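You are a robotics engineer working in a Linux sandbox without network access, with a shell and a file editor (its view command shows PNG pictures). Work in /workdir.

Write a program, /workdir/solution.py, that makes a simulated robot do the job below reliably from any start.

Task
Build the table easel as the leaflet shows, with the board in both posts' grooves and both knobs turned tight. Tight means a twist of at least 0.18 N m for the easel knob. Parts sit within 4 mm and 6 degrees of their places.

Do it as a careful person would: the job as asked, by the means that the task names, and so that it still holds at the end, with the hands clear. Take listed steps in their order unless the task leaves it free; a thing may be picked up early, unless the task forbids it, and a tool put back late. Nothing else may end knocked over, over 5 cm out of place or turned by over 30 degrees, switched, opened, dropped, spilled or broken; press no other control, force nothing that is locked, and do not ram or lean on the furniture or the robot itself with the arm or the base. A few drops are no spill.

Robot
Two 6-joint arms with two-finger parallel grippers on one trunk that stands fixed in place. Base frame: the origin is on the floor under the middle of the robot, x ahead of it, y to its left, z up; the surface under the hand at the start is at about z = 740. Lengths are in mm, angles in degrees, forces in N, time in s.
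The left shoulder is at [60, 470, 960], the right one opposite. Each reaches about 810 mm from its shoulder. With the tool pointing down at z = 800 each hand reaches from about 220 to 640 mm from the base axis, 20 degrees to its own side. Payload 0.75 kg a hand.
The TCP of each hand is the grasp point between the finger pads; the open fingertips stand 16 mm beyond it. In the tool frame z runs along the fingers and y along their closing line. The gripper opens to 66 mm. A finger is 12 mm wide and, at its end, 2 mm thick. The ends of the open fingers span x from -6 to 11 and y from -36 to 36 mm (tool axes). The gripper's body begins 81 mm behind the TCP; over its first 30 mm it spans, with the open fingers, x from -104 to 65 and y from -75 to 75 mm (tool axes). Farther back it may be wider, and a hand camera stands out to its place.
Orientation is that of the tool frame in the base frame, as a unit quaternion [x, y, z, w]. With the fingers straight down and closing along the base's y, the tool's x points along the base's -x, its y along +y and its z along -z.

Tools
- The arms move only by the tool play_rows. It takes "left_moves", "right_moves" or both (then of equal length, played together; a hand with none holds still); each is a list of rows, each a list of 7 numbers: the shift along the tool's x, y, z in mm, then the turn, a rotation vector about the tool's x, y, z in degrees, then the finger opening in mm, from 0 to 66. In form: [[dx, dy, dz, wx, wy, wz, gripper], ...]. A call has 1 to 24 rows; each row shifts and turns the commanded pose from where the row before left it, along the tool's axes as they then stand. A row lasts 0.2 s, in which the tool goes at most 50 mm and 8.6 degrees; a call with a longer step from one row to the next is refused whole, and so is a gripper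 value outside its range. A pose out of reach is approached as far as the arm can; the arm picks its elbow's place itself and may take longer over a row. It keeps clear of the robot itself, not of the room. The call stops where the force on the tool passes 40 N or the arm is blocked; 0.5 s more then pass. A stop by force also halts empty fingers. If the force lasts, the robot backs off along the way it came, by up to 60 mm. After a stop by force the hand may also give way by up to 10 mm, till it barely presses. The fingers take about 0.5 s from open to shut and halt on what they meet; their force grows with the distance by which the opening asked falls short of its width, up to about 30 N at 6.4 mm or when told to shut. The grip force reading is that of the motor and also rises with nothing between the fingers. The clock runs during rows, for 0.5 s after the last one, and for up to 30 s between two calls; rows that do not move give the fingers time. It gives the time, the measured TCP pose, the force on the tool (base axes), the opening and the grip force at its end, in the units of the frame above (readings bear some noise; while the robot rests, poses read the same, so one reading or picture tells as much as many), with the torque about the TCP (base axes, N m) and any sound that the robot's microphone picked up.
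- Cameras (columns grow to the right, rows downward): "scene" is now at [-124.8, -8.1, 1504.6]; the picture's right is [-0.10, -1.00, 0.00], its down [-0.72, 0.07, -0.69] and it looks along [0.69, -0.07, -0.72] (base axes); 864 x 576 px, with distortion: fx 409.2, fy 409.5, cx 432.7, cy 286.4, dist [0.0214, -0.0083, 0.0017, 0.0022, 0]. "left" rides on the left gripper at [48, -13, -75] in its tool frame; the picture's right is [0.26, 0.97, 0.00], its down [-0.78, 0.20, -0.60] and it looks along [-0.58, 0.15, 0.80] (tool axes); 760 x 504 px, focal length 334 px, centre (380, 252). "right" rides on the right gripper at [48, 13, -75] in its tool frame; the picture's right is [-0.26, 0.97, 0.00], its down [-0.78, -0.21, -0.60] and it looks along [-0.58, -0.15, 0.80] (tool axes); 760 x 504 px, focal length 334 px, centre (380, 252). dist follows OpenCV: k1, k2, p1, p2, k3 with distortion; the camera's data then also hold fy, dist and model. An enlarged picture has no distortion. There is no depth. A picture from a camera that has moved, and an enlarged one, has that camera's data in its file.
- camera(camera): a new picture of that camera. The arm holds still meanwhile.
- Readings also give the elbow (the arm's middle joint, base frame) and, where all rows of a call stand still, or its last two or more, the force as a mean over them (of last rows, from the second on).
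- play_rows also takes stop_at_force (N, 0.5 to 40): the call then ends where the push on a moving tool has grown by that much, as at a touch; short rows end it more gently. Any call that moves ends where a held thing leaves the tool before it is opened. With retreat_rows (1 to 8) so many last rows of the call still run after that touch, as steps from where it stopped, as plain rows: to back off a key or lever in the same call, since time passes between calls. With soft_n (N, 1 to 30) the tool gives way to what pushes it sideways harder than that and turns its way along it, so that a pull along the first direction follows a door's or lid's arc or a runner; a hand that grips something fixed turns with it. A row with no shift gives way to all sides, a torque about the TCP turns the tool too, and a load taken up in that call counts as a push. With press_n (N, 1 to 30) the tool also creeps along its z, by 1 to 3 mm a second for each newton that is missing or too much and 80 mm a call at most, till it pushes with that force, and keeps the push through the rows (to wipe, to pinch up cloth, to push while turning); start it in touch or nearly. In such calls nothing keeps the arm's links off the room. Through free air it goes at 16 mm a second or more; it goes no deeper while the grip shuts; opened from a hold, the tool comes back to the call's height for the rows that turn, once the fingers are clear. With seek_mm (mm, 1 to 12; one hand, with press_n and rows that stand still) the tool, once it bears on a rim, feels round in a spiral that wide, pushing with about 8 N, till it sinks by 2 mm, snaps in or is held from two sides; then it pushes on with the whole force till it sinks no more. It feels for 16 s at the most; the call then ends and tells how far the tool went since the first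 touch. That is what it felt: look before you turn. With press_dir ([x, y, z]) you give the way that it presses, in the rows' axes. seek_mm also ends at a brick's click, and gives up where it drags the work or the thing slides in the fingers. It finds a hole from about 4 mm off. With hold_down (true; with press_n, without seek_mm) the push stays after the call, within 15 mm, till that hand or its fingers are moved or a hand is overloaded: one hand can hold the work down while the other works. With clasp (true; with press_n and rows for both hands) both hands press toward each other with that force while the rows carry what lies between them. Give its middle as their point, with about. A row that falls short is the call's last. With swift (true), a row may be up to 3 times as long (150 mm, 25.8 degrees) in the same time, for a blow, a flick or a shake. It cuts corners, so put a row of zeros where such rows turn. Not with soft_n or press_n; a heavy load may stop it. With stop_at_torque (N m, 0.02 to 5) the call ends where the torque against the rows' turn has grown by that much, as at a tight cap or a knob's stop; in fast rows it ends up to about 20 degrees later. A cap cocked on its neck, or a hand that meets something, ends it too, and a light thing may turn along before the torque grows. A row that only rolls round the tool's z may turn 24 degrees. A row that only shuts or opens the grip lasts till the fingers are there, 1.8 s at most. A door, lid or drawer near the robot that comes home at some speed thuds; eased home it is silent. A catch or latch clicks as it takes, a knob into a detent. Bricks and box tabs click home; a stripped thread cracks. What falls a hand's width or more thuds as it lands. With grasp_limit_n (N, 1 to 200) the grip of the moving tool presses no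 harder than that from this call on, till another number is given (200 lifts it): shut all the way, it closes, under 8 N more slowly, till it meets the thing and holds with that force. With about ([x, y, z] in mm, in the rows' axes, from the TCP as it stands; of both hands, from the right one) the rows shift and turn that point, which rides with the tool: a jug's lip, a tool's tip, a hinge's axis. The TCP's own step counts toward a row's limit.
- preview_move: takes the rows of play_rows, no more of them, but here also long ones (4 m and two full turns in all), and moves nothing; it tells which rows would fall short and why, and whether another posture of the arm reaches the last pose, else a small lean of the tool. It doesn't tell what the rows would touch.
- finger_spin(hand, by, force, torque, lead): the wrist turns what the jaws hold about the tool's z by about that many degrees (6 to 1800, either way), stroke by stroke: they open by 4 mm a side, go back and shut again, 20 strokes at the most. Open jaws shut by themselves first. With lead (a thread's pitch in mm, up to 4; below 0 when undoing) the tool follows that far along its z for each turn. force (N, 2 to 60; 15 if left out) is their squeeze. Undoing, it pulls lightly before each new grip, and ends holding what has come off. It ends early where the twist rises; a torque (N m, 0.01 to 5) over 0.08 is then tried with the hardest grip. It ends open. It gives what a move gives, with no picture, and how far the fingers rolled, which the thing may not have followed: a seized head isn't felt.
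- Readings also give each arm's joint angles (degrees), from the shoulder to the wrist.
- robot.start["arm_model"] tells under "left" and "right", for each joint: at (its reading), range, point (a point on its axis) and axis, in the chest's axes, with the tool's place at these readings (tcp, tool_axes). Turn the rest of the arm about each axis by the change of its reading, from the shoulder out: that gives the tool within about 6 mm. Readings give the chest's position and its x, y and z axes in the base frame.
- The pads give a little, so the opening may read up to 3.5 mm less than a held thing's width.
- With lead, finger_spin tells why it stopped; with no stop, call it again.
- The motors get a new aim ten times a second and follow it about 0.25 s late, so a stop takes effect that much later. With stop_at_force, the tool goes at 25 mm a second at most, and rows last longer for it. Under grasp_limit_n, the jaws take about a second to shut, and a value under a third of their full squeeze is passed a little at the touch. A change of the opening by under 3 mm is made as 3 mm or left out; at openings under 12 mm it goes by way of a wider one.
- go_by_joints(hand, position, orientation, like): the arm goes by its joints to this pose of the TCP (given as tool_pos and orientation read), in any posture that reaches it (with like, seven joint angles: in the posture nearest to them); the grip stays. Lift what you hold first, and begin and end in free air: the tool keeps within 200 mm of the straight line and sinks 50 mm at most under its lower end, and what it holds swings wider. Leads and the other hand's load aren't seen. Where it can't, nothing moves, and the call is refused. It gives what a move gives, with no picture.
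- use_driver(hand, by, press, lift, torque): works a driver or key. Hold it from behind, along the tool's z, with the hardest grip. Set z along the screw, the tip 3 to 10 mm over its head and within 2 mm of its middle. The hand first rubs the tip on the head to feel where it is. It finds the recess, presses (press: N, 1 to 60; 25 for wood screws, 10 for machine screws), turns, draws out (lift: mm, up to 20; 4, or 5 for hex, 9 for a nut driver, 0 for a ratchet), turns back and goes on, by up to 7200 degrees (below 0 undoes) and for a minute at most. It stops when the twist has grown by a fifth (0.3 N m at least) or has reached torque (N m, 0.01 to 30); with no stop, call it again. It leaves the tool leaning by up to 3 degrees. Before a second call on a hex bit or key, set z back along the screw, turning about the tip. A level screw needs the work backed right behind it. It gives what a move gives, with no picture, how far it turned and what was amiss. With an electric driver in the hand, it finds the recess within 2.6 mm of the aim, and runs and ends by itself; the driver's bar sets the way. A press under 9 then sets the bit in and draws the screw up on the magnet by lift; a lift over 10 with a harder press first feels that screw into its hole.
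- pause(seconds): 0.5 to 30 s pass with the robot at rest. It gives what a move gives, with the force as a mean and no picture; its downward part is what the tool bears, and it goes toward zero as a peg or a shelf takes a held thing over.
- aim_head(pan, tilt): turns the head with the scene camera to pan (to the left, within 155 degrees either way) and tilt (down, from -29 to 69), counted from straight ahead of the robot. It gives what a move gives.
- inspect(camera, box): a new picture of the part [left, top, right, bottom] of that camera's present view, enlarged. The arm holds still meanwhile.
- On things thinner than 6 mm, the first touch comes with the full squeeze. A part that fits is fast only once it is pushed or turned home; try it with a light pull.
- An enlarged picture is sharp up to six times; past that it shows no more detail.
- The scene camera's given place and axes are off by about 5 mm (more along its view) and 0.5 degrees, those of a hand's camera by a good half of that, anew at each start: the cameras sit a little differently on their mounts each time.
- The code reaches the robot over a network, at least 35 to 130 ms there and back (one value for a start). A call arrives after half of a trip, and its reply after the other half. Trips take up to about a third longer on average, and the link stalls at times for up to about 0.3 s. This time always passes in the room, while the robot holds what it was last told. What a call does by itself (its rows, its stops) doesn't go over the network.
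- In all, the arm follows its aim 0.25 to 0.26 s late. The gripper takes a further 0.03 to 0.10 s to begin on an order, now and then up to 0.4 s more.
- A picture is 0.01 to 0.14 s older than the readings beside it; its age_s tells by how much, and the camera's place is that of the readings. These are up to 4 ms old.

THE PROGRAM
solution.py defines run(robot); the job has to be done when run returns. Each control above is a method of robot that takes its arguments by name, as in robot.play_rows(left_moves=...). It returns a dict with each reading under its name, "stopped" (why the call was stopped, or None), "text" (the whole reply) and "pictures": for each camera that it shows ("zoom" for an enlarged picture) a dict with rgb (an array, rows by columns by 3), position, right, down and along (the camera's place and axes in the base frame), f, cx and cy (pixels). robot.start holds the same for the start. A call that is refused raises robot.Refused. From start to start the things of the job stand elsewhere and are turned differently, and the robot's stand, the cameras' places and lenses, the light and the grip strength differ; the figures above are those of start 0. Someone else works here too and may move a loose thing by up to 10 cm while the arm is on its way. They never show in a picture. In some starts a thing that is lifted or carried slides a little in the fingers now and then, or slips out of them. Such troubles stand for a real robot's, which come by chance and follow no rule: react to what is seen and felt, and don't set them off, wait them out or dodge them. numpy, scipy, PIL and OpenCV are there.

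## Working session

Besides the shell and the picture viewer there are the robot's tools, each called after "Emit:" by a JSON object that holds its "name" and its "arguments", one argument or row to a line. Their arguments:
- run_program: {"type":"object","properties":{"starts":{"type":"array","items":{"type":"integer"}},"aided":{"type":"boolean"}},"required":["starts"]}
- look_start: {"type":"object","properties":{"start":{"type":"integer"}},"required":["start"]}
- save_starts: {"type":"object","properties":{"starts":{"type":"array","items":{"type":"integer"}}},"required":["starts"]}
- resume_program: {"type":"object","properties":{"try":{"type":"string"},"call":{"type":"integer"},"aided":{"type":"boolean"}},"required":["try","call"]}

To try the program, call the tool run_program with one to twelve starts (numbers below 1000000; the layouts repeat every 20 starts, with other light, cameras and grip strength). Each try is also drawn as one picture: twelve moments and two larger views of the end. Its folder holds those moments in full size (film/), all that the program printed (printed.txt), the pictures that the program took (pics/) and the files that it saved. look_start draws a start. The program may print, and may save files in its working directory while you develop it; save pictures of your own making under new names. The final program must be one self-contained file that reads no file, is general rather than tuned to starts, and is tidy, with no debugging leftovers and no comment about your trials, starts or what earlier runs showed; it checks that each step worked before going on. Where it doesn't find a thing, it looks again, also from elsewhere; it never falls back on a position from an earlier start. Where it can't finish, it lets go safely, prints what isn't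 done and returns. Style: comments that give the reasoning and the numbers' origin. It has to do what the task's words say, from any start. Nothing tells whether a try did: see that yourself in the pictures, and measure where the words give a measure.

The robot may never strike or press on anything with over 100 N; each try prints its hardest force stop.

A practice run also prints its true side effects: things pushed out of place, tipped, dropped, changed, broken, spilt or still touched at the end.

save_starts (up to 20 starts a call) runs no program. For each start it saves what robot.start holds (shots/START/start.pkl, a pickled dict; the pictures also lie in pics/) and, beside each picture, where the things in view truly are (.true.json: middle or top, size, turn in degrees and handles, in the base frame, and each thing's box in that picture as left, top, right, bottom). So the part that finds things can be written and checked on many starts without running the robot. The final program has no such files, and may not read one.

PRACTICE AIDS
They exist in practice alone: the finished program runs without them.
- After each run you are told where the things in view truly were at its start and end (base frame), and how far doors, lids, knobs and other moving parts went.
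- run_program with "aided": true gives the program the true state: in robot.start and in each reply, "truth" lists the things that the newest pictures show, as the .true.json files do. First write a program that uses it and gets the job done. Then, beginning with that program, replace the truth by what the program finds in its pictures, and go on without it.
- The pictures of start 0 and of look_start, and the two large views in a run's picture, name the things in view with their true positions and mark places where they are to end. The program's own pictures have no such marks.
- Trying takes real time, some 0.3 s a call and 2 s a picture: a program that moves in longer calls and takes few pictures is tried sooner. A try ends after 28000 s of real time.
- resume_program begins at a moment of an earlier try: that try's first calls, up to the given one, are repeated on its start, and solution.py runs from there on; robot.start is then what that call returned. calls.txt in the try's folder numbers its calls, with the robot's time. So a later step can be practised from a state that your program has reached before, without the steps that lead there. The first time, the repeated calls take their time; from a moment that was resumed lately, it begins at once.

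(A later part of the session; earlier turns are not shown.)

```bash
cd /workdir && cat src/30_vision.py src/40_kinematics.py
```

```text
# ---------------------------------------------------------------------------
# Vision: the shapes' edges are fitted to the edges in one or more pictures.
# ---------------------------------------------------------------------------

def likeness(colour, rgb):
    """How much pixels look like a material, 0 to 1. Ratios of the channels are used, since they
    outlast shade and exposure; the bounds lie midway between the kit's colours."""
    log = np.log(rgb + 8.0)
    r, b, level = log[..., 0] - log[..., 1], log[..., 2] - log[..., 1], rgb.max(-1)
    if colour == "wood":
        return ramp(r - b, 0.16, 0.3) * ramp(r, 0.0, 0.07) * ramp(r, 0.6, 0.45) * ramp(b, -0.95, -0.75) * ramp(b, -0.05, -0.12)
    if colour == "blue":
        return ramp(b, 0.22, 0.36) * ramp(r, 0.15, 0.05) * ramp(b + r, -0.02, 0.08)
    if colour == "green":
        return ramp(r, -0.1, -0.2) * ramp(b, -0.03, -0.12)
    if colour == "yellow":
        return ramp(b, -0.6, -0.8) * ramp(r, 0.7, 0.5) * ramp(r + 0.42 * b, 0.0, -0.1)
    if colour == "red":
        return ramp(r, 0.25, 0.4) * ramp(r + 1.2 * b, 0.05, 0.2)
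    if colour == "white":
        return ramp(np.abs(r - b), 0.2, 0.1) * ramp(np.abs(r + b), 0.3, 0.2) * ramp(level, 50, 75)
    if colour == "tray":
        return ramp(b - r, 0.08, 0.15) * ramp(b, 0.36, 0.25) * ramp(b, -0.06, 0.0) * ramp(level, 45, 70)
    if colour == "black":
        return ramp(level, 85, 60) * ramp(np.abs(r - b), 0.45, 0.3) * ramp(np.abs(r + b), 0.45, 0.3)
    return np.ones(r.shape)


def white_balance(rgb):
    """Gains that make the commonest pale colour, which is the table's, grey."""
    pixels = np.asarray(rgb, float)[::3, ::3].reshape(-1, 3)
    log = np.log(pixels[(pixels.max(1) > 90) & (pixels.max(1) < 245)] + 1)
    tints, tint = log - log.mean(1, keepdims=True), np.zeros(3)
    for width in (0.15, 0.1, 0.06, 0.04, 0.04, 0.04):
        near = np.exp(-0.5 * ((tints - tint) ** 2).sum(1) / width ** 2)
        tint = near @ tints / (near.sum() + 1e-9)
    return np.exp(-tint)


class View:
    """A picture, and the body that carries the camera at `offset`."""

    def __init__(self, picture, carrier, offset=np.eye(4), balance=(1, 1, 1)):
        self.carrier, self.offset = carrier, offset
        self.rgb = cv2.GaussianBlur(np.asarray(picture["rgb"], np.float32), (0, 0), 0.7) * np.float32(balance)
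        self.size = np.array(self.rgb.shape[1::-1])
        self.focal = np.array([picture["f"], picture.get("fy", picture["f"])], float)
        self.centre = np.array([picture["cx"], picture["cy"]], float) - 0.5    # pixels count from their corners
        self.dist = np.r_[np.ravel(picture.get("dist", [])), np.zeros(5)][:5]

    @property
    def pose(self):
        return self.carrier.pose @ self.offset

    def project(self, points):
        """Pixels and depths of points in the room."""
        q = apply(inverse(self.pose), points)
        depth = q[..., 2]
        x, y = (np.clip(q[..., k] / np.maximum(depth, 1.0), -1.8, 1.8) for k in (0, 1))
        k1, k2, p1, p2, k3 = self.dist
        rr = x * x + y * y
        radial = 1 + rr * (k1 + rr * (k2 + rr * k3))
        bent = np.stack([x * radial + 2 * p1 * x * y + p2 * (rr + 2 * x * x),
                         y * radial + p1 * (rr + 2 * y * y) + 2 * p2 * x * y], -1)
        return bent * self.focal + self.centre, depth

    def shows(self, points, margin=3):
        pixels, depth = self.project(points)
        return (depth > 15) & np.all((pixels > margin) & (pixels < self.size - 1 - margin), -1)

    def may_show(self, body):
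        pixels, depth = self.project(apply(body.pose, body.shape.middle))
        reach = 1.5 * self.focal[0] * (body.shape.radius + 15) / max(depth, 1)
        return depth > -body.shape.radius and (depth < body.shape.radius or np.all((pixels > -reach) & (pixels < self.size + reach)))

    def on_plane(self, pixels, height):
        """Where the rays through these pixels meet a level plane."""
        flat = cv2.undistortPoints(((np.reshape(pixels, (-1, 1, 2)) - self.centre) / self.focal), np.eye(3), self.dist)
        rays = np.c_[flat[:, 0], np.ones(len(flat))] @ self.pose[:3, :3].T
        eye = self.pose[:3, 3]
        return eye + rays * ((height - eye[2]) / np.minimum(rays[:, 2], -1e-3))[:, None]

    def sample(self, pixels):
        flat = np.asarray(pixels, np.float32).reshape(len(pixels), -1, 2)
        return cv2.remap(self.rgb, flat, None, cv2.INTER_LINEAR, borderMode=cv2.BORDER_REPLICATE).reshape(*pixels.shape[:-1], 3)


def stated_pose(picture):
    axes = np.array([picture["right"], picture["down"], picture["along"]], float).T
    return pose(Rotation.from_matrix(axes).as_matrix(), picture["position"])


def hidden(points, eye, bodies):
    """Which points of the room are covered by one of the bodies."""
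    covered = np.zeros(len(points), bool)
    rays = unit(points - eye)
    for body in bodies:
        back = inverse(body.pose)
        local_eye, local_points, local_rays = apply(back, eye), apply(back, points), rays @ back[:3, :3].T
        for solid in body.shape.solids:
            to_middle = solid.middle - local_eye
            near = ~covered & (to_middle @ to_middle - (local_rays @ to_middle) ** 2 < solid.radius ** 2)
            if near.any() and solid.distance(local_eye) > 0:
                covered[near] = solid.hides(local_points[near], local_eye)
    return covered


class Trace:
    """The edges of one body that one view should show, and the edges found near them."""
    KEPT = 4      # rival edges kept for each point

    def __init__(self, view, body, others):
        self.view, self.body = view, body
        s, where = body.shape, body.pose
        eye = view.pose[:3, 3]
        sight = unit(apply(inverse(where), eye) - s.points)
        facing1, facing2 = (sight * s.normal1).sum(1), (sight * s.normal2).sum(1)
        contour = (facing1 > 0) != (facing2 > 0)
        crease = (facing1 > 0.15) & (facing2 > 0.15) & s.sharp
        # A face seen almost edge-on merges with the contour beside it, so it gives no crease.
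        use = np.flatnonzero((contour | crease) & (np.abs((sight * s.tangents).sum(1)) < 0.95))
        across = unit(np.cross(sight[use], s.tangents[use]))
        across *= np.where((across * (s.normal1 + s.normal2)[use]).sum(1) < 0, -1, 1)[:, None]
        # Of a chamfer's two edges the contour is the outer one; a crease is taken midway between them.
        first = ((s.inward1 - s.inward2)[use] * across).sum(1) > 0
        share = np.where(contour[use], first, 0.5)[:, None]
        points = s.points[use] + s.chamfers[use, None] * (share * s.inward1[use] + (1 - share) * s.inward2[use])
        seen = view.shows(apply(where, points), 5)
        seen[seen] = ~hidden(apply(where, (s.points[use] + 0.3 * across)[seen]), eye, others)
        use, self.points, across = use[seen], points[seen], across[seen]
        self.contour, self.rim, self.colours = contour[use], s.rims[use], s.colours[use]
        self.pixels, depth = view.project(apply(where, self.points))
        self.scale = view.focal[0] / depth
        along = view.project(apply(where, self.points + 0.5 * s.tangents[use]))[0] - self.pixels
        outward = view.project(apply(where, self.points + 0.5 * across))[0] - self.pixels
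        self.along = unit(along)
        self.normal = self.along[:, ::-1] * (1, -1)
        self.normal *= np.where((self.normal * outward).sum(1) < 0, -1, 1)[:, None]
        self.lengths = s.lengths[use] * np.minimum(1, 2 * np.linalg.norm(along, axis=1) / self.scale)

    def __len__(self):
        return len(self.points)

    def search(self, reach):
        """Keeps the strongest edges within `reach` pixels that have the body's colour on the inside."""
        steps = np.arange(-int(reach) - 4, int(reach) + 5)
        line = self.pixels[:, None] + self.normal[:, None] * steps[:, None]
        strip = sum(self.view.sample(line + self.along[:, None] * k) for k in (-2, 0, 2)) / 3
        slope = np.linalg.norm(strip[:, 2:] - strip[:, :-2], axis=-1)
        inner, outer = strip[:, 1:-7], strip[:, 7:-1]
        inside, outside = np.zeros(inner.shape[:2]), np.zeros(inner.shape[:2])
        for colour in set(self.colours):
            rows = self.colours == colour
            inside[rows], outside[rows] = likeness(colour, inner[rows]), likeness(colour, outer[rows])
        before, here, after = slope[:, 2:-4], slope[:, 3:-3], slope[:, 4:-2]
        contrast = np.linalg.norm(outer - inner, axis=-1) / (np.linalg.norm(outer + inner, axis=-1) / 2 + 40)
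        own_beyond = (self.rim | ~self.contour)[:, None]
        strength = inside * np.where(own_beyond, 0.7 * outside, 1 - 0.55 * outside) * ramp(contrast, 0.035, 0.2)
        if self.body.shape.colour != "black":
            strength *= 1 - 0.6 * likeness("black", outer) * ~own_beyond    # may be a finger's edge instead
        strength *= (here >= before) & (here > after) & (here > 2.5) * (here > 0.15 * np.linalg.norm(outer - inner, axis=-1))
        best = np.argsort(-strength, axis=1)[:, :self.KEPT]
        fine = np.clip((before - after) / (2 * np.minimum(before - 2 * here + after, -1e-3)), -0.5, 0.5)
        self.offsets = np.take_along_axis(steps[4:-4] + fine, best, 1)
        self.strengths = np.take_along_axis(strength, best, 1)

    def misses(self):
        """Pixels from each predicted edge to its rivals, at the bodies' present poses."""
        now = self.view.project(apply(self.body.pose, self.points))[0]
        return self.offsets - ((now - self.pixels) * self.normal).sum(1)[:, None]

    def hits(self):
        return ((np.abs(self.misses()) < 2.2 * self.noise()[:, None]) & (self.strengths > 0.1)).any(1)

    def jacobian(self, free):
        """Pixels that each edge point moves outward for each mm or degree that a free body moves."""
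        points = apply(self.body.pose, self.points)
        camera = self.view.pose
        q = apply(inverse(camera), points)
        pull = np.c_[self.normal, -(self.normal * q[:, :2]).sum(1) / q[:, 2]] * (self.view.focal[0] / q[:, 2:])
        pull = pull @ camera[:3, :3].T
        result = np.zeros((len(points), len(free), 6))
        for k, body in enumerate(free):
            sign = (body in self.body.lineage()) - (body in self.view.carrier.lineage())
            if sign:
                axes = body.parent.pose[:3, :3] if body.parent else np.eye(3)
                lever = points - apply(body.pose, body.pivot)
                result[:, k] = sign * np.c_[pull @ axes, np.radians(np.cross(lever, pull) @ axes)]
        return result.reshape(len(points), -1)

    def noise(self):
        """Pixels by which a true edge may miss: 0.5 px of the picture and 0.2 mm of the shape."""
        return np.hypot(0.5, 0.2 * self.scale)


class Fit:
    """Moves the free bodies, within their doubt, till the subjects' edges lie on those in the views.

    Each edge point is drawn to all its rivals by their strength and nearness; the nearness that
    counts shrinks from the whole doubt to the picture's noise, so wrong edges drop out."""
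    CORRELATED = 10.0     # mm of an edge whose errors go together and count as one measurement

    def __init__(self, views, subjects, free, others=()):
        self.free, self.starts = free, [body.local for body in free]
        others = list(dict.fromkeys([*subjects, *others]))
        self.prior = self.covariance = block_diag(*[body.doubt for body in free])
        pairs = [(v, b) for v in views for b in subjects if v.may_show(b)]
        spread, last = 1.0, False
        while not last:
            self.traces = [t for t in (Trace(v, b, others) for v, b in pairs) if len(t) > 3]
            jacobians = [t.jacobian(free) for t in self.traces]
            loose = [spread * np.sqrt((j @ self.prior * j).sum(1)) for j in jacobians]
            widths = [np.hypot(each, 1.3 * t.noise()) for t, each in zip(self.traces, loose)]
            for t, width in zip(self.traces, widths):
                t.search(np.clip(2.5 * width.max(), 4, 90))
            for shrink in (1, 0.8, 0.65, 0.5):
                self.step(jacobians, [width * shrink for width in widths])
            last = all(np.median(each / t.noise()) < 1.2 for t, each in zip(self.traces, loose))
            spread *= 0.55

    def step(self, jacobians, widths):
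        normal = np.linalg.inv(self.prior)
        pull = -normal @ np.concatenate([self.moved(body) for body in self.free])
        for t, jacobian, width in zip(self.traces, jacobians, widths):
            width = np.maximum(width, 1.3 * t.noise())
            misses = t.misses()
            belief = t.strengths * np.exp(-0.5 * (misses / width[:, None]) ** 2)
            total = belief.sum(1)
            weight = total / (total + 0.15) * t.lengths / self.CORRELATED / np.maximum(t.noise(), 0.4 * width) ** 2
            normal += jacobian.T @ (jacobian * weight[:, None])
            pull += jacobian.T @ (weight * (belief * misses).sum(1) / (total + 1e-9))
        self.covariance = np.linalg.inv(normal)
        for body, step in zip(self.free, (self.covariance @ pull).reshape(-1, 6)):
            body.local = twist(step, apply(body.local, body.pivot)) @ body.local

    def moved(self, body):
        return difference(body.local, self.starts[self.free.index(body)], body.pivot)

    def undo(self):
        for body, start in zip(self.free, self.starts):
            body.local = start

    def lengths(self, bodies, view=None):
        """Millimetres of the bodies' edges that the pictures bear out, and that they should."""
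        traces = [t for t in self.traces if t.body in bodies and view in (None, t.view)]
        return sum(t.lengths[t.hits()].sum() for t in traces), sum(t.lengths.sum() for t in traces)

    def support(self, *bodies, view=None):
        found, expected = self.lengths(bodies, view)
        return found / (expected + 1e-6)

    def doubt(self, body):
        """The covariance that is left in a free body's pose."""
        k = 6 * self.free.index(body)
        return self.covariance[k:k + 6, k:k + 6]


def silhouette(shape, where, eye, height):
    """A shape's convex outline as seen from `eye`, cast on a level plane."""
    rays = apply(where, shape.bulk) - eye
    cast = eye[:2] + rays[:, :2] * ((height - eye[2]) / rays[:, 2:])
    return cv2.convexHull(cast.astype(np.float32))[:, 0]


def sightings(view, shape, rest, floor, period, area, known=()):
    """Places (score, x, y, turn) where a shape, resting in the pose `rest`, fills a patch of its colour.

    The picture is laid flat at the height of the shape's middle, 2 mm to a cell, and the silhouette is
    slid over each patch in all turns. Its inside should be of that colour and a band round it not."""
    cell = 2.0
    corners = apply(rest, shape.corners)
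    height = floor + corners[:, 2].max() / 2
    low = np.array(area[0], float)
    xs, ys = np.meshgrid(*[np.arange(a, b, cell) for a, b in zip(*area)])
    grid = np.stack([xs, ys, np.full_like(xs, height)], -1)
    mask = np.float32(likeness(shape.colour, view.sample(view.project(grid)[0])) * view.shows(grid, 1))
    eye = view.pose[:3, 3]
    for body in known:
        if body.shape.colour == shape.colour:
            cv2.fillConvexPoly(mask, np.int32((silhouette(body.shape, body.pose, eye, height) - low) / cell + 0.5), 0.0)
    reach = int(shape.radius * 1.3 / cell) + 8
    count, _, boxes, _ = cv2.connectedComponentsWithStats(np.uint8(mask > 0.6))
    padded = np.pad(mask, reach)
    found = []
    for left, top, width, depth, size in boxes[1:count]:
        middle = low + cell * np.array([left + width / 2, top + depth / 2])
        patch = padded[top:top + depth + 2 * reach, left:left + width + 2 * reach]
        for angle in np.arange(0, period, min(period, max(4, 400 / shape.radius))):
            outline = silhouette(shape, shift(*middle, floor) @ turn(Z, angle) @ rest, eye, height) - middle
            inside = cv2.fillConvexPoly(np.zeros((2 * reach + 1,) * 2, np.float32), np.int32(outline / cell + reach + 0.5), 1.0)
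            if size < 0.3 * inside.sum():
                break
            band = cv2.dilate(inside, np.ones((9, 9))) - inside
            scores = cv2.matchTemplate(patch, inside / inside.sum() - 0.7 * band / band.sum(), cv2.TM_CCORR)
            _, score, _, (column, row) = cv2.minMaxLoc(scores)
            found.append((score, *(low + cell * np.array([left + column, top + row])), angle))
    best = []
    for sighting in sorted(found, reverse=True):
        if sighting[0] > 0.4 and all(np.hypot(*np.subtract(sighting, other)[1:3]) > 20 for other in best):
            best.append(sighting)
    return best

# ---------------------------------------------------------------------------
# The arms' kinematics. Link lengths and ranges are those of robot.start["arm_model"].
# Joints: waist, shoulder, elbow, forearm roll, wrist pitch, wrist roll. The left arm's
# readings mirror the right one's; here both are counted as the right arm's.
# ---------------------------------------------------------------------------

SIDE = dict(left=1, right=-1)
UPPER_ARM = np.array([59.55, 0, 300])
FOREARM, WRIST_TO_TCP = 300.0, 199.8
JOINT_LOW = np.array([-175, -104, 2, -175, -105, -175])
JOINT_HIGH = np.array([175, 70, 178, 175, 126, 175])
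JOINT_AXES = np.array([Z, Y, Y, X, Y, X])
FLANGE = frame(X, -Z, (WRIST_TO_TCP, 0, 0))


def shoulder(side):
    return np.array([60.0, 470.0 * side, 960.0])


def links(side, q):
    """The frames just after each joint, and the tool's."""
    steps = (shift(*shoulder(side)), np.eye(4), shift(*UPPER_ARM) @ turn(Y, -90), np.eye(4), shift(FOREARM), np.eye(4))
    frames, t = [], np.eye(4)
    for step, axis, angle in zip(steps, JOINT_AXES, q):
        t = t @ step @ turn(axis, angle)
        frames.append(t)
    return frames + [t @ FLANGE]


def forward(side, q):
    return links(side, q)[-1]


def jacobian(side, q):
    """The tool's shift and turn, in the room's axes, for a degree of each joint."""
    frames = np.array(links(side, q))
    axes = np.einsum("jab,jb->ja", frames[:6, :3, :3], JOINT_AXES)
    return np.c_[np.radians(np.cross(axes, frames[6, :3, 3] - frames[:6, :3, 3])), axes].T


def postures(side, tool, margin=0.0):
    """The joint angles, elbow up, that give this pose and keep `margin` degrees from the stops."""
    wrist = apply(tool, [0, 0, -WRIST_TO_TCP]) - shoulder(side)
    out, span, upper = np.hypot(*wrist[:2]), np.linalg.norm(wrist), np.linalg.norm(UPPER_ARM)
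    if not 60 < span < upper + FOREARM - 1e-3:
        return []
    rise = np.degrees(np.arctan2(wrist[2], out) + np.arccos((upper ** 2 + span ** 2 - FOREARM ** 2) / (2 * upper * span)))
    bend = np.degrees(np.arccos((span ** 2 - upper ** 2 - FOREARM ** 2) / (2 * upper * FOREARM)))
    crank = np.degrees(np.arctan2(UPPER_ARM[0], UPPER_ARM[2]))
    arm = [heading(wrist), 90 - rise - crank, bend + crank]
    r = (turn(Z, arm[0]) @ turn(Y, arm[1] + arm[2] - 90))[:3, :3].T @ tool[:3, :3] @ FLANGE[:3, :3].T
    found = []
    for s in (1, -1):
        q = np.r_[arm, np.degrees([np.arctan2(s * r[1, 0], -s * r[2, 0]), s * np.arccos(np.clip(r[0, 0], -1, 1)),
                                   np.arctan2(s * r[0, 1], s * r[0, 2])])]
        if np.all((q > JOINT_LOW + margin) & (q < JOINT_HIGH - margin)):
            found.append(q)
    return found


def nearest_posture(side, tool, near, margin=0.0):
    return min(postures(side, tool, margin), key=lambda q: np.abs(q - near).sum(), default=None)
```

```bash
cd /workdir && cat src/50_arm.py
```

```text
# ---------------------------------------------------------------------------
# An arm: where it truly is, and how to bring it somewhere in spite of sag and friction.
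# ---------------------------------------------------------------------------

class Trouble(Exception):
    """A step went wrong; the hands can be freed and the step tried anew."""


class Arm:
    """`q` holds the joint readings, `tool` is the body at the tool's true pose.

    The two differ by `errors`: six joint offsets, the shift and turn of the shoulder, a shift of the TCP,
    and a leftover that holds only near the present posture. Each look improves them (a Kalman filter)."""
    # The readings are said to be some mm and 2 to 6 degrees off; nearly all of that sits in the wrist.
    SPREAD = np.r_[0.8, 0.8, 0.8, 3, 3, 3, 6, 6, 4, 0.4, 0.4, 0.5, 1, 1, 1, 0.7, 0.7, 0.7, 0.18, 0.18, 0.18]
    # Link masses (kg) at their centres, for arms of this build: (joint before the link, mass, centre).
    MASSES = ((1, 0.8, (30, 0, 200)), (2, 0.32, (110, 0, 0)), (3, 0.4, (270, 0, 0)), (4, 0.12, (30, 0, 0)),
              (5, 0.65, (110, 0, 15)))
    SOFTNESS = np.array([0, 0.14, 0.15, 0.7, 0.45, 0])       # degrees of sag for each N m of weight
    FRICTION = np.array([0.26, 0.72, 0.48, 0.16, 0.1, 0.3])  # degrees by which a moving joint trails its aim
    LEARNING = np.array([0.4, 0.4, 0.35, 0.12, 0.12, 0.12])  # the wrist's misses are mostly chance

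    def __init__(self, robot, hand):
        self.robot, self.hand, self.side = robot, hand, SIDE[hand]
        self.mirror = np.array([-self.side, 1, 1, -self.side, 1, -self.side])
        self.errors, self.covariance = np.zeros(len(self.SPREAD)), np.diag(self.SPREAD ** 2)
        self.trails = np.array([-self.FRICTION, self.FRICTION])      # going down and going up
        self.tool = Body("tool", palm_shape(self.side))
        self.camera = Body("camera", parent=self.tool)
        self.fingers = [Body("finger", finger_shape(s), parent=self.tool) for s in (-1, 1)]
        self.limbs = [Body("upper arm", UPPER_ARM_SHAPE), Body("forearm", FOREARM_SHAPE)]
        self.bodies = [self.tool, *self.fingers, *self.limbs]
        self.q = self.aim = self.held = None
        self.read(robot.start)
        self.grip = self.opening

    # -- where it is

    def read(self, reply):
        self.opening, self.reply = reply[self.hand + "_grip_width"], reply
        for finger, s in zip(self.fingers, (-1, 1)):
            finger.local = shift(0, s * self.opening / 2, 0)
        reading = pose(Rotation.from_quat(reply[self.hand + "_orientation"]).as_matrix(), reply[self.hand + "_tool_pos"])
        self.note_reading(np.array(reply[self.hand + "_joint angles"])[[0, 1, 3, 4, 5, 6]] * self.mirror, reading, 0.7)

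    def note_reading(self, joints, reading, weight):
        """Joints and pose are both rounded; together they give the joints more finely."""
        system = np.r_[jacobian(self.side, joints), weight * np.eye(6)]
        miss = np.r_[difference(reading, forward(self.side, joints)), np.zeros(6)]
        q = joints + np.linalg.lstsq(system, miss, rcond=None)[0]
        if self.q is not None:
            kept = np.ones(len(self.SPREAD))
            kept[-6:] = np.exp(-np.abs(q - self.q).max() / 40)       # the leftover fades over some 40 degrees
            self.errors = self.errors * kept
            self.covariance = self.covariance * np.outer(kept, kept) + np.diag((1 - kept ** 2) * self.SPREAD ** 2)
        self.q = q
        self.update_bodies()

    def update_bodies(self):
        self.tool.local = self.model(self.q)
        for limb, where in zip(self.limbs, self.limb_poses(self.q)):
            limb.local = where

    def model(self, q, errors=None):
        e = self.errors if errors is None else errors
        tool = twist(e[6:12], shoulder(self.side)) @ forward(self.side, q + e[:6]) @ shift(*e[12:15])
        return twist(e[15:], tool[:3, 3]) @ tool

    def limb_poses(self, q):
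        frames = links(self.side, q + self.errors[:6])
        return frames[1], frames[3]

    def postures(self, tool, margin=0.0):
        """The joint readings at which the tool truly has this pose."""
        e = self.errors
        plain = inverse(twist(e[6:12], shoulder(self.side))) @ twist(-e[15:], tool[:3, 3]) @ tool @ shift(*-e[12:15])
        found = [q - e[:6] for q in postures(self.side, plain)]
        return [q for q in found if np.all((q > JOINT_LOW + margin) & (q < JOINT_HIGH - margin))]

    def posture(self, tool, near, margin=0.0):
        """The same, in the posture that `near` has, or None."""
        q = min(self.postures(tool, margin), key=lambda q: np.abs(q - near).sum(), default=None)
        return q if q is not None and np.abs(q - near).max() < 70 else None

    def before_look(self):
        self.covariance[-6:, -6:] += 0.06 * np.diag(self.SPREAD[-6:] ** 2)
        self.gradient = np.array([difference(self.model(self.q, self.errors + step), self.tool.local) / 0.01
                                  for step in 0.01 * np.eye(len(self.errors))]).T
        self.tool.doubt = self.gradient @ self.covariance @ self.gradient.T

    def learn(self, fit):
        gain = self.covariance @ self.gradient.T @ np.linalg.inv(self.tool.doubt)
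        self.errors = self.errors + gain @ fit.moved(self.tool)
        self.covariance = self.covariance - gain @ (self.tool.doubt - fit.doubt(self.tool)) @ gain.T
        self.errors[15:] += difference(self.tool.local, self.model(self.q))      # what the linear step missed
        self.update_bodies()

    # -- how it moves

    def sag(self, q):
        frames = links(self.side, q)
        torque = np.zeros(6)
        for j, (f, axis) in enumerate(zip(frames, JOINT_AXES)):
            for k, mass, centre in self.MASSES:
                if k >= j:
                    torque[j] += np.cross(apply(frames[k], centre) - f[:3, 3], -9.81e-3 * mass * Z) @ f[:3, :3] @ axis
        return self.SOFTNESS * torque

    def aim_for(self, q, going=0.0):
        """The aim that brings the joints to q as they go this way, or that keeps them there."""
        share = np.clip(going / 0.06, -0.5, 0.5) + 0.5
        return q - self.sag(q) + share * self.trails[1] + (1 - share) * self.trails[0]

    def jump(self, q, halvings=3):
        """Goes by the joints. The robot refuses wide swings, so those are made in halves."""
        tool = forward(self.side, self.aim_for(q, q - self.q))
        try:
            reply = self.robot.go_by_joints(hand=self.hand, position=tool[:3, 3].tolist(),
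                                            orientation=Rotation.from_matrix(tool[:3, :3]).as_quat().tolist(),
                                            like=np.insert(q * self.mirror, 2, 0).tolist())
        except self.robot.Refused as refusal:
            if not halvings:
                raise Trouble(f"the {self.hand} arm can't go there: {refusal}")
            self.jump((self.q + q) / 2, halvings - 1)
            return self.jump(q, halvings - 1)
        self.aim = tool
        self.take(reply)

    def take(self, reply):
        self.read(reply)
        if reply["stopped"]:
            self.aim = None
            raise Trouble(f"the {self.hand} arm was stopped: {reply['stopped']}")

    def rows(self, aims):
        """Rows are steps from the commanded pose, which is unknown after a stop till a jump sets it anew."""
        if self.aim is None:
            self.jump(self.q)
        rows = []
        for aim in aims:
            tool = forward(self.side, aim)
            step = inverse(self.aim) @ tool
            rows.append([*step[:3, 3].tolist(), *rotvec(step).tolist(), float(self.grip)])
            self.aim = tool
        return rows

    def play(self, aims):
        rows = self.rows(aims)
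        for start in range(0, len(rows), 24):
            self.take(self.robot.play_rows(**{self.hand + "_moves": rows[start:start + 24]}))

    def line(self, tool, point=(0, 0, 0), pace=6.0):
        """Postures, `pace` mm apart, along which the tool's `point` goes straight to its place in `tool`."""
        distance, angle = gap(tool, self.tool.pose, point)
        count = int(max(distance / pace, 3 * angle / pace)) + 1
        path = [self.q]
        for k in range(1, count + 1):
            path.append(self.posture(blend(self.tool.pose, tool, k / count, point), path[-1], 1.0))
            if path[-1] is None:
                raise Trouble(f"the {self.hand} arm doesn't reach along its way")
        return path

    def move(self, tool, point=(0, 0, 0), pace=6.0, free=True):
        """A straight move. Each joint's aim leads by its friction and then falls back, so that it rests
        unstrained and doesn't creep. Only a move in free air tells how large the friction is."""
        path = self.line(tool, point, pace)
        going = np.diff(path, axis=0)
        aims = [self.aim_for(q, way) for q, way in zip(path, [going[0], *going])]
        self.play(aims[len(path) == 2:] + [aims[-1]] * 2 + [self.aim_for(path[-1])] * 2)
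        if free:
            miss = np.clip(path[-1] - self.q, -0.5, 0.5) * self.LEARNING * (np.abs(going[-1]) > 0.03)
            self.trails += miss * np.where([going[-1] < 0, going[-1] > 0], 1.0, 0.3)
            half = np.clip((self.trails[1] - self.trails[0]) / 2, 0.5 * self.FRICTION, 1.8 * self.FRICTION)
            self.trails = self.trails.mean(0) + np.array([-half, half])

    def settle(self, tool, point=(0, 0, 0), tolerance=0.7, tries=4):
        for _ in range(tries):
            miss = difference(tool, self.tool.pose, point)
            if np.linalg.norm(miss[:3] * (1, 1, 0.6)) < tolerance and np.linalg.norm(miss[3:]) < 0.6:
                return
            self.move(tool, point)

    def set_grip(self, opening, force=200):
        self.grip = opening
        still = [0, 0, 0, 0, 0, 0, float(opening)]
        self.take(self.robot.play_rows(**{self.hand + "_moves": [still] * 3}, grasp_limit_n=force))
```

```bash
cd /workdir && cat src/60_eyes.py
```

```text
# ---------------------------------------------------------------------------
# What is known of the room, and how it is found and kept up to date.
# ---------------------------------------------------------------------------

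KIT = dict(tray=2, base=1, board=1, roll=1, rail=1, post=2, fork=2, cup=2, knob=2)
WORK_AREA = ((180, -700), (720, 700))      # what the hands can reach of the table


def turns(axis, count, first=np.eye(4)):
    return [turn(axis, 360 * k / count) @ first for k in range(count)]


# The ways each thing can rest, that of the kit as delivered first. Those that share a silhouette
# form a group, listed with the turn after which that silhouette repeats.
RESTS = dict(
    tray=[(180, [np.eye(4)])],
    base=[(180, turns(Z, 2))],
    board=[(180, [turn(X, -90)])],
    roll=[(180, [turn(Y, 90)])],
    rail=[(180, [np.eye(4)]), (180, [turn(X, 90)])],
    post=[(180, [r for roll in turns(Z, 4) for r in turns(Z, 2, turn(Y, -90) @ roll)]), (90, turns(Z, 4))],
    fork=[(180, turns(Z, 2, turn(X, -90))), (180, turns(Z, 2, turn(Y, 90))), (180, [np.eye(4), turn(X, 180)])],
    cup=[(1, [np.eye(4), turn(X, 180)]), (180, turns(Z, 2, turn(Y, 90)))],
    knob=[(1, [turn(Z, a) @ up for up in (np.eye(4), turn(X, 180)) for a in (0, 20, 40)]), (180, turns(Z, 2, turn(Y, 90)))])


def resting(shape, rotation):
    """The pose with this rotation that has the shape's middle over the origin and its lowest point on z = 0."""
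    centred = rotation @ shift(*-shape.middle)
    return shift(0, 0, -apply(centred, shape.corners)[:, 2].min()) @ centred


def middle(body):
    return apply(body.pose, body.shape.middle)


def covers(body, point, margin=0.0):
    """Whether a point lies over a flat, oblong body."""
    local = apply(inverse(body.pose), [*point[:2], TABLE])
    return bool(np.all(np.abs(local[:2]) < body.shape.corners[:, :2].max(0) + margin))


class Room:
    def __init__(self, robot):
        self.robot = robot
        self.arms = [Arm(robot, hand) for hand in SIDE]
        self.head = Body("head")
        self.things = []

    def all(self, kind):
        return [thing for thing in self.things if thing.name == kind]

    def bodies(self):
        return self.things + [body for arm in self.arms for body in arm.bodies]

    # -- pictures

    def fit_camera(self, arm):
        """The hand's camera sits some mm off its stated place; the fingers in its picture tell by how much."""
        picture = self.robot.camera(camera=arm.hand)["pictures"][arm.hand]
        arm.balance = white_balance(picture["rgb"])
        arm.camera.local = arm.stated_mount = inverse(forward(arm.side, arm.q)) @ stated_pose(picture)
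        arm.camera.allow(2.5, 0.3)
        Fit([View(picture, arm.camera)], arm.fingers, [arm.camera])

    def hand_view(self, arm):
        picture = self.robot.camera(camera=arm.hand)["pictures"][arm.hand]
        arm.note_reading(arm.q, stated_pose(picture) @ inverse(arm.stated_mount), 0.1)
        return View(picture, arm.camera, balance=arm.balance)

    def face_table(self):
        self.robot.aim_head(pan=0, tilt=52)         # from 750 mm above the table and 550 mm short of its middle
        picture = self.robot.camera(camera="scene")["pictures"]["scene"]
        self.whole = View(picture, self.head, stated_pose(picture))
        left, top, right, bottom = self.box(cuboid(*zip(*WORK_AREA), [TABLE]), 0)
        self.balance = white_balance(picture["rgb"][top:bottom, left:right])

    def box(self, points, margin):
        """The part of the scene camera's picture round these points, in its shape and enlarged six times at most."""
        pixels, depth = self.whole.project(points)
        size = self.whole.size
        spare = margin * self.whole.focal[0] / depth.mean()
        extent = size * np.clip(((np.ptp(pixels, axis=0) + 2 * spare) / size).max(), 1 / 6, 1)
        corner = np.clip((pixels.min(0) + pixels.max(0) - extent) / 2, 0, size - extent)
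        return [int(v) for v in (*corner, *(corner + extent))]

    def scene_view(self, points, margin=30):
        picture = self.robot.inspect(camera="scene", box=self.box(points, margin))["pictures"]["zoom"]
        return View(picture, self.head, stated_pose(picture), self.balance)

    # -- following what is known

    def fit(self, views, arms=()):
        """Fits all that is known to new pictures, and learns from that how the arms are off."""
        for arm in arms:
            arm.before_look()
        fingers = [finger for arm in arms for finger in arm.fingers]
        return Fit(views, self.parts() + fingers, self.parts() + [arm.tool for arm in arms], self.bodies())

    def accept(self, fit, arms=()):
        for arm in arms:
            arm.learn(fit)
        for thing in self.things:
            thing.doubt = thing.play
        trace_fit(fit)

    def look(self, arms, *spots):
        """A picture from each of these hands, and an enlarged one round each group of points."""
        views = [self.hand_view(arm) for arm in arms] + [self.scene_view(points) for points in spots]
        fit = self.fit(views, arms)
        self.accept(fit, arms)
        return fit

    # -- finding things

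    def floor(self, kind, point):
        """The height that a thing rests at there. The board's ribs are 12 mm high, the roll's cradle 2 mm."""
        if kind not in ("tray", "base"):
            if any(covers(base, point) for base in self.all("base")):
                return BASE_TOP
            if any(covers(tray, point) for tray in self.all("tray")):
                return TRAY_FLOOR + dict(board=12, roll=2).get(kind, 0)
        return TABLE

    def area(self):
        """The trays stand a little in from the table's near edge; its wooden front lies nearer than they."""
        if len(self.all("tray")) < 2:
            return WORK_AREA
        return (self.near_edge() - 12, WORK_AREA[0][1]), WORK_AREA[1]

    def near_edge(self):
        return min(apply(tray.pose, tray.shape.corners)[:, 0].min() for tray in self.all("tray"))

    def parts(self):
        return [thing for thing in self.things if thing.name != "tray"]

    def lay(self, thing):
        """A loose thing may shift and turn in the plane."""
        thing.attach(None)
        thing.allow((0.7, 0.7, 0.25), (0.1, 0.1, 0.5 if thing.name != "knob" else 3), thing.shape.middle)

    def search(self, kind, wide, close_up):
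        """Looks for one more thing of this kind in the view `wide`; `close_up` gives a view of some points."""
        shape, eye = SHAPES[kind], wide.pose[:3, 3]
        for period, rotations in RESTS[kind]:
            rest = resting(shape, rotations[0])
            usual = TABLE if kind in ("tray", "base") else TRAY_FLOOR + 12 * (kind == "board")
            lift = apply(rest, shape.middle)[2]
            results = []
            for _, x, y, angle in sightings(wide, shape, rest, usual, period, self.area(), self.things)[:6]:
                ray = np.array([x, y, usual + lift]) - eye
                spot = eye + ray * (BASE_TOP + lift - eye[2]) / ray[2]
                floor = self.floor(kind, spot if self.floor(kind, spot) == BASE_TOP else (x, y))
                spot = eye + ray * (floor + lift - eye[2]) / ray[2]
                place = shift(*spot[:2], floor) @ turn(Z, angle)
                view = close_up(apply(place @ rest, shape.corners))
                results.append(max((self.test(kind, place @ resting(shape, r), view) for r in rotations), key=lambda r: r[0]))
                note('   cand',kind,np.round([_,x,y,angle],2),np.round(results[-1][:2],2))
                if results[-1][1] > 0.7:
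                    break
            score, support, thing, view = max(results, key=lambda r: r[1], default=(0, 0, None, None))
            if support > (0.35 if kind == 'tray' else 0.5):
                self.lay(thing)
                self.things.append(thing)
                return view
        return None

    def test(self, kind, where, view):
        """How well a thing fits near this pose: edges found less edges missed, and the share found."""
        thing = Body(kind, SHAPES[kind], where)
        thing.allow((6, 6, 0), (0, 0, 12 if kind == "knob" else 5), thing.shape.middle)
        fit = Fit([view], [thing], [thing], self.bodies())
        found, expected = fit.lengths([thing])
        return found - 1.5 * (expected - found), found / max(expected, thing.shape.radius * 3), thing, view

    def take_stock(self):
        """Finds the kit. Things of known size on a level table also show how the head's camera is off."""
        wide = self.scene_view(cuboid(*zip(*WORK_AREA), [TABLE]), 0)
        views = [self.search(kind, wide, self.scene_view) for kind, count in KIT.items() for _ in range(count)]
        self.head.allow((5, 5, 7), 0.5, wide.pose[:3, 3])
        for things, free in ((self.parts(), [self.head]), (self.all("tray"), [])):
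            for thing in things:
                thing.doubt = variances((8, 8, 0), (0, 0, 3))
            fit = Fit([view for view in views if view], things, things + free, self.bodies())
            self.accept(fit)
```

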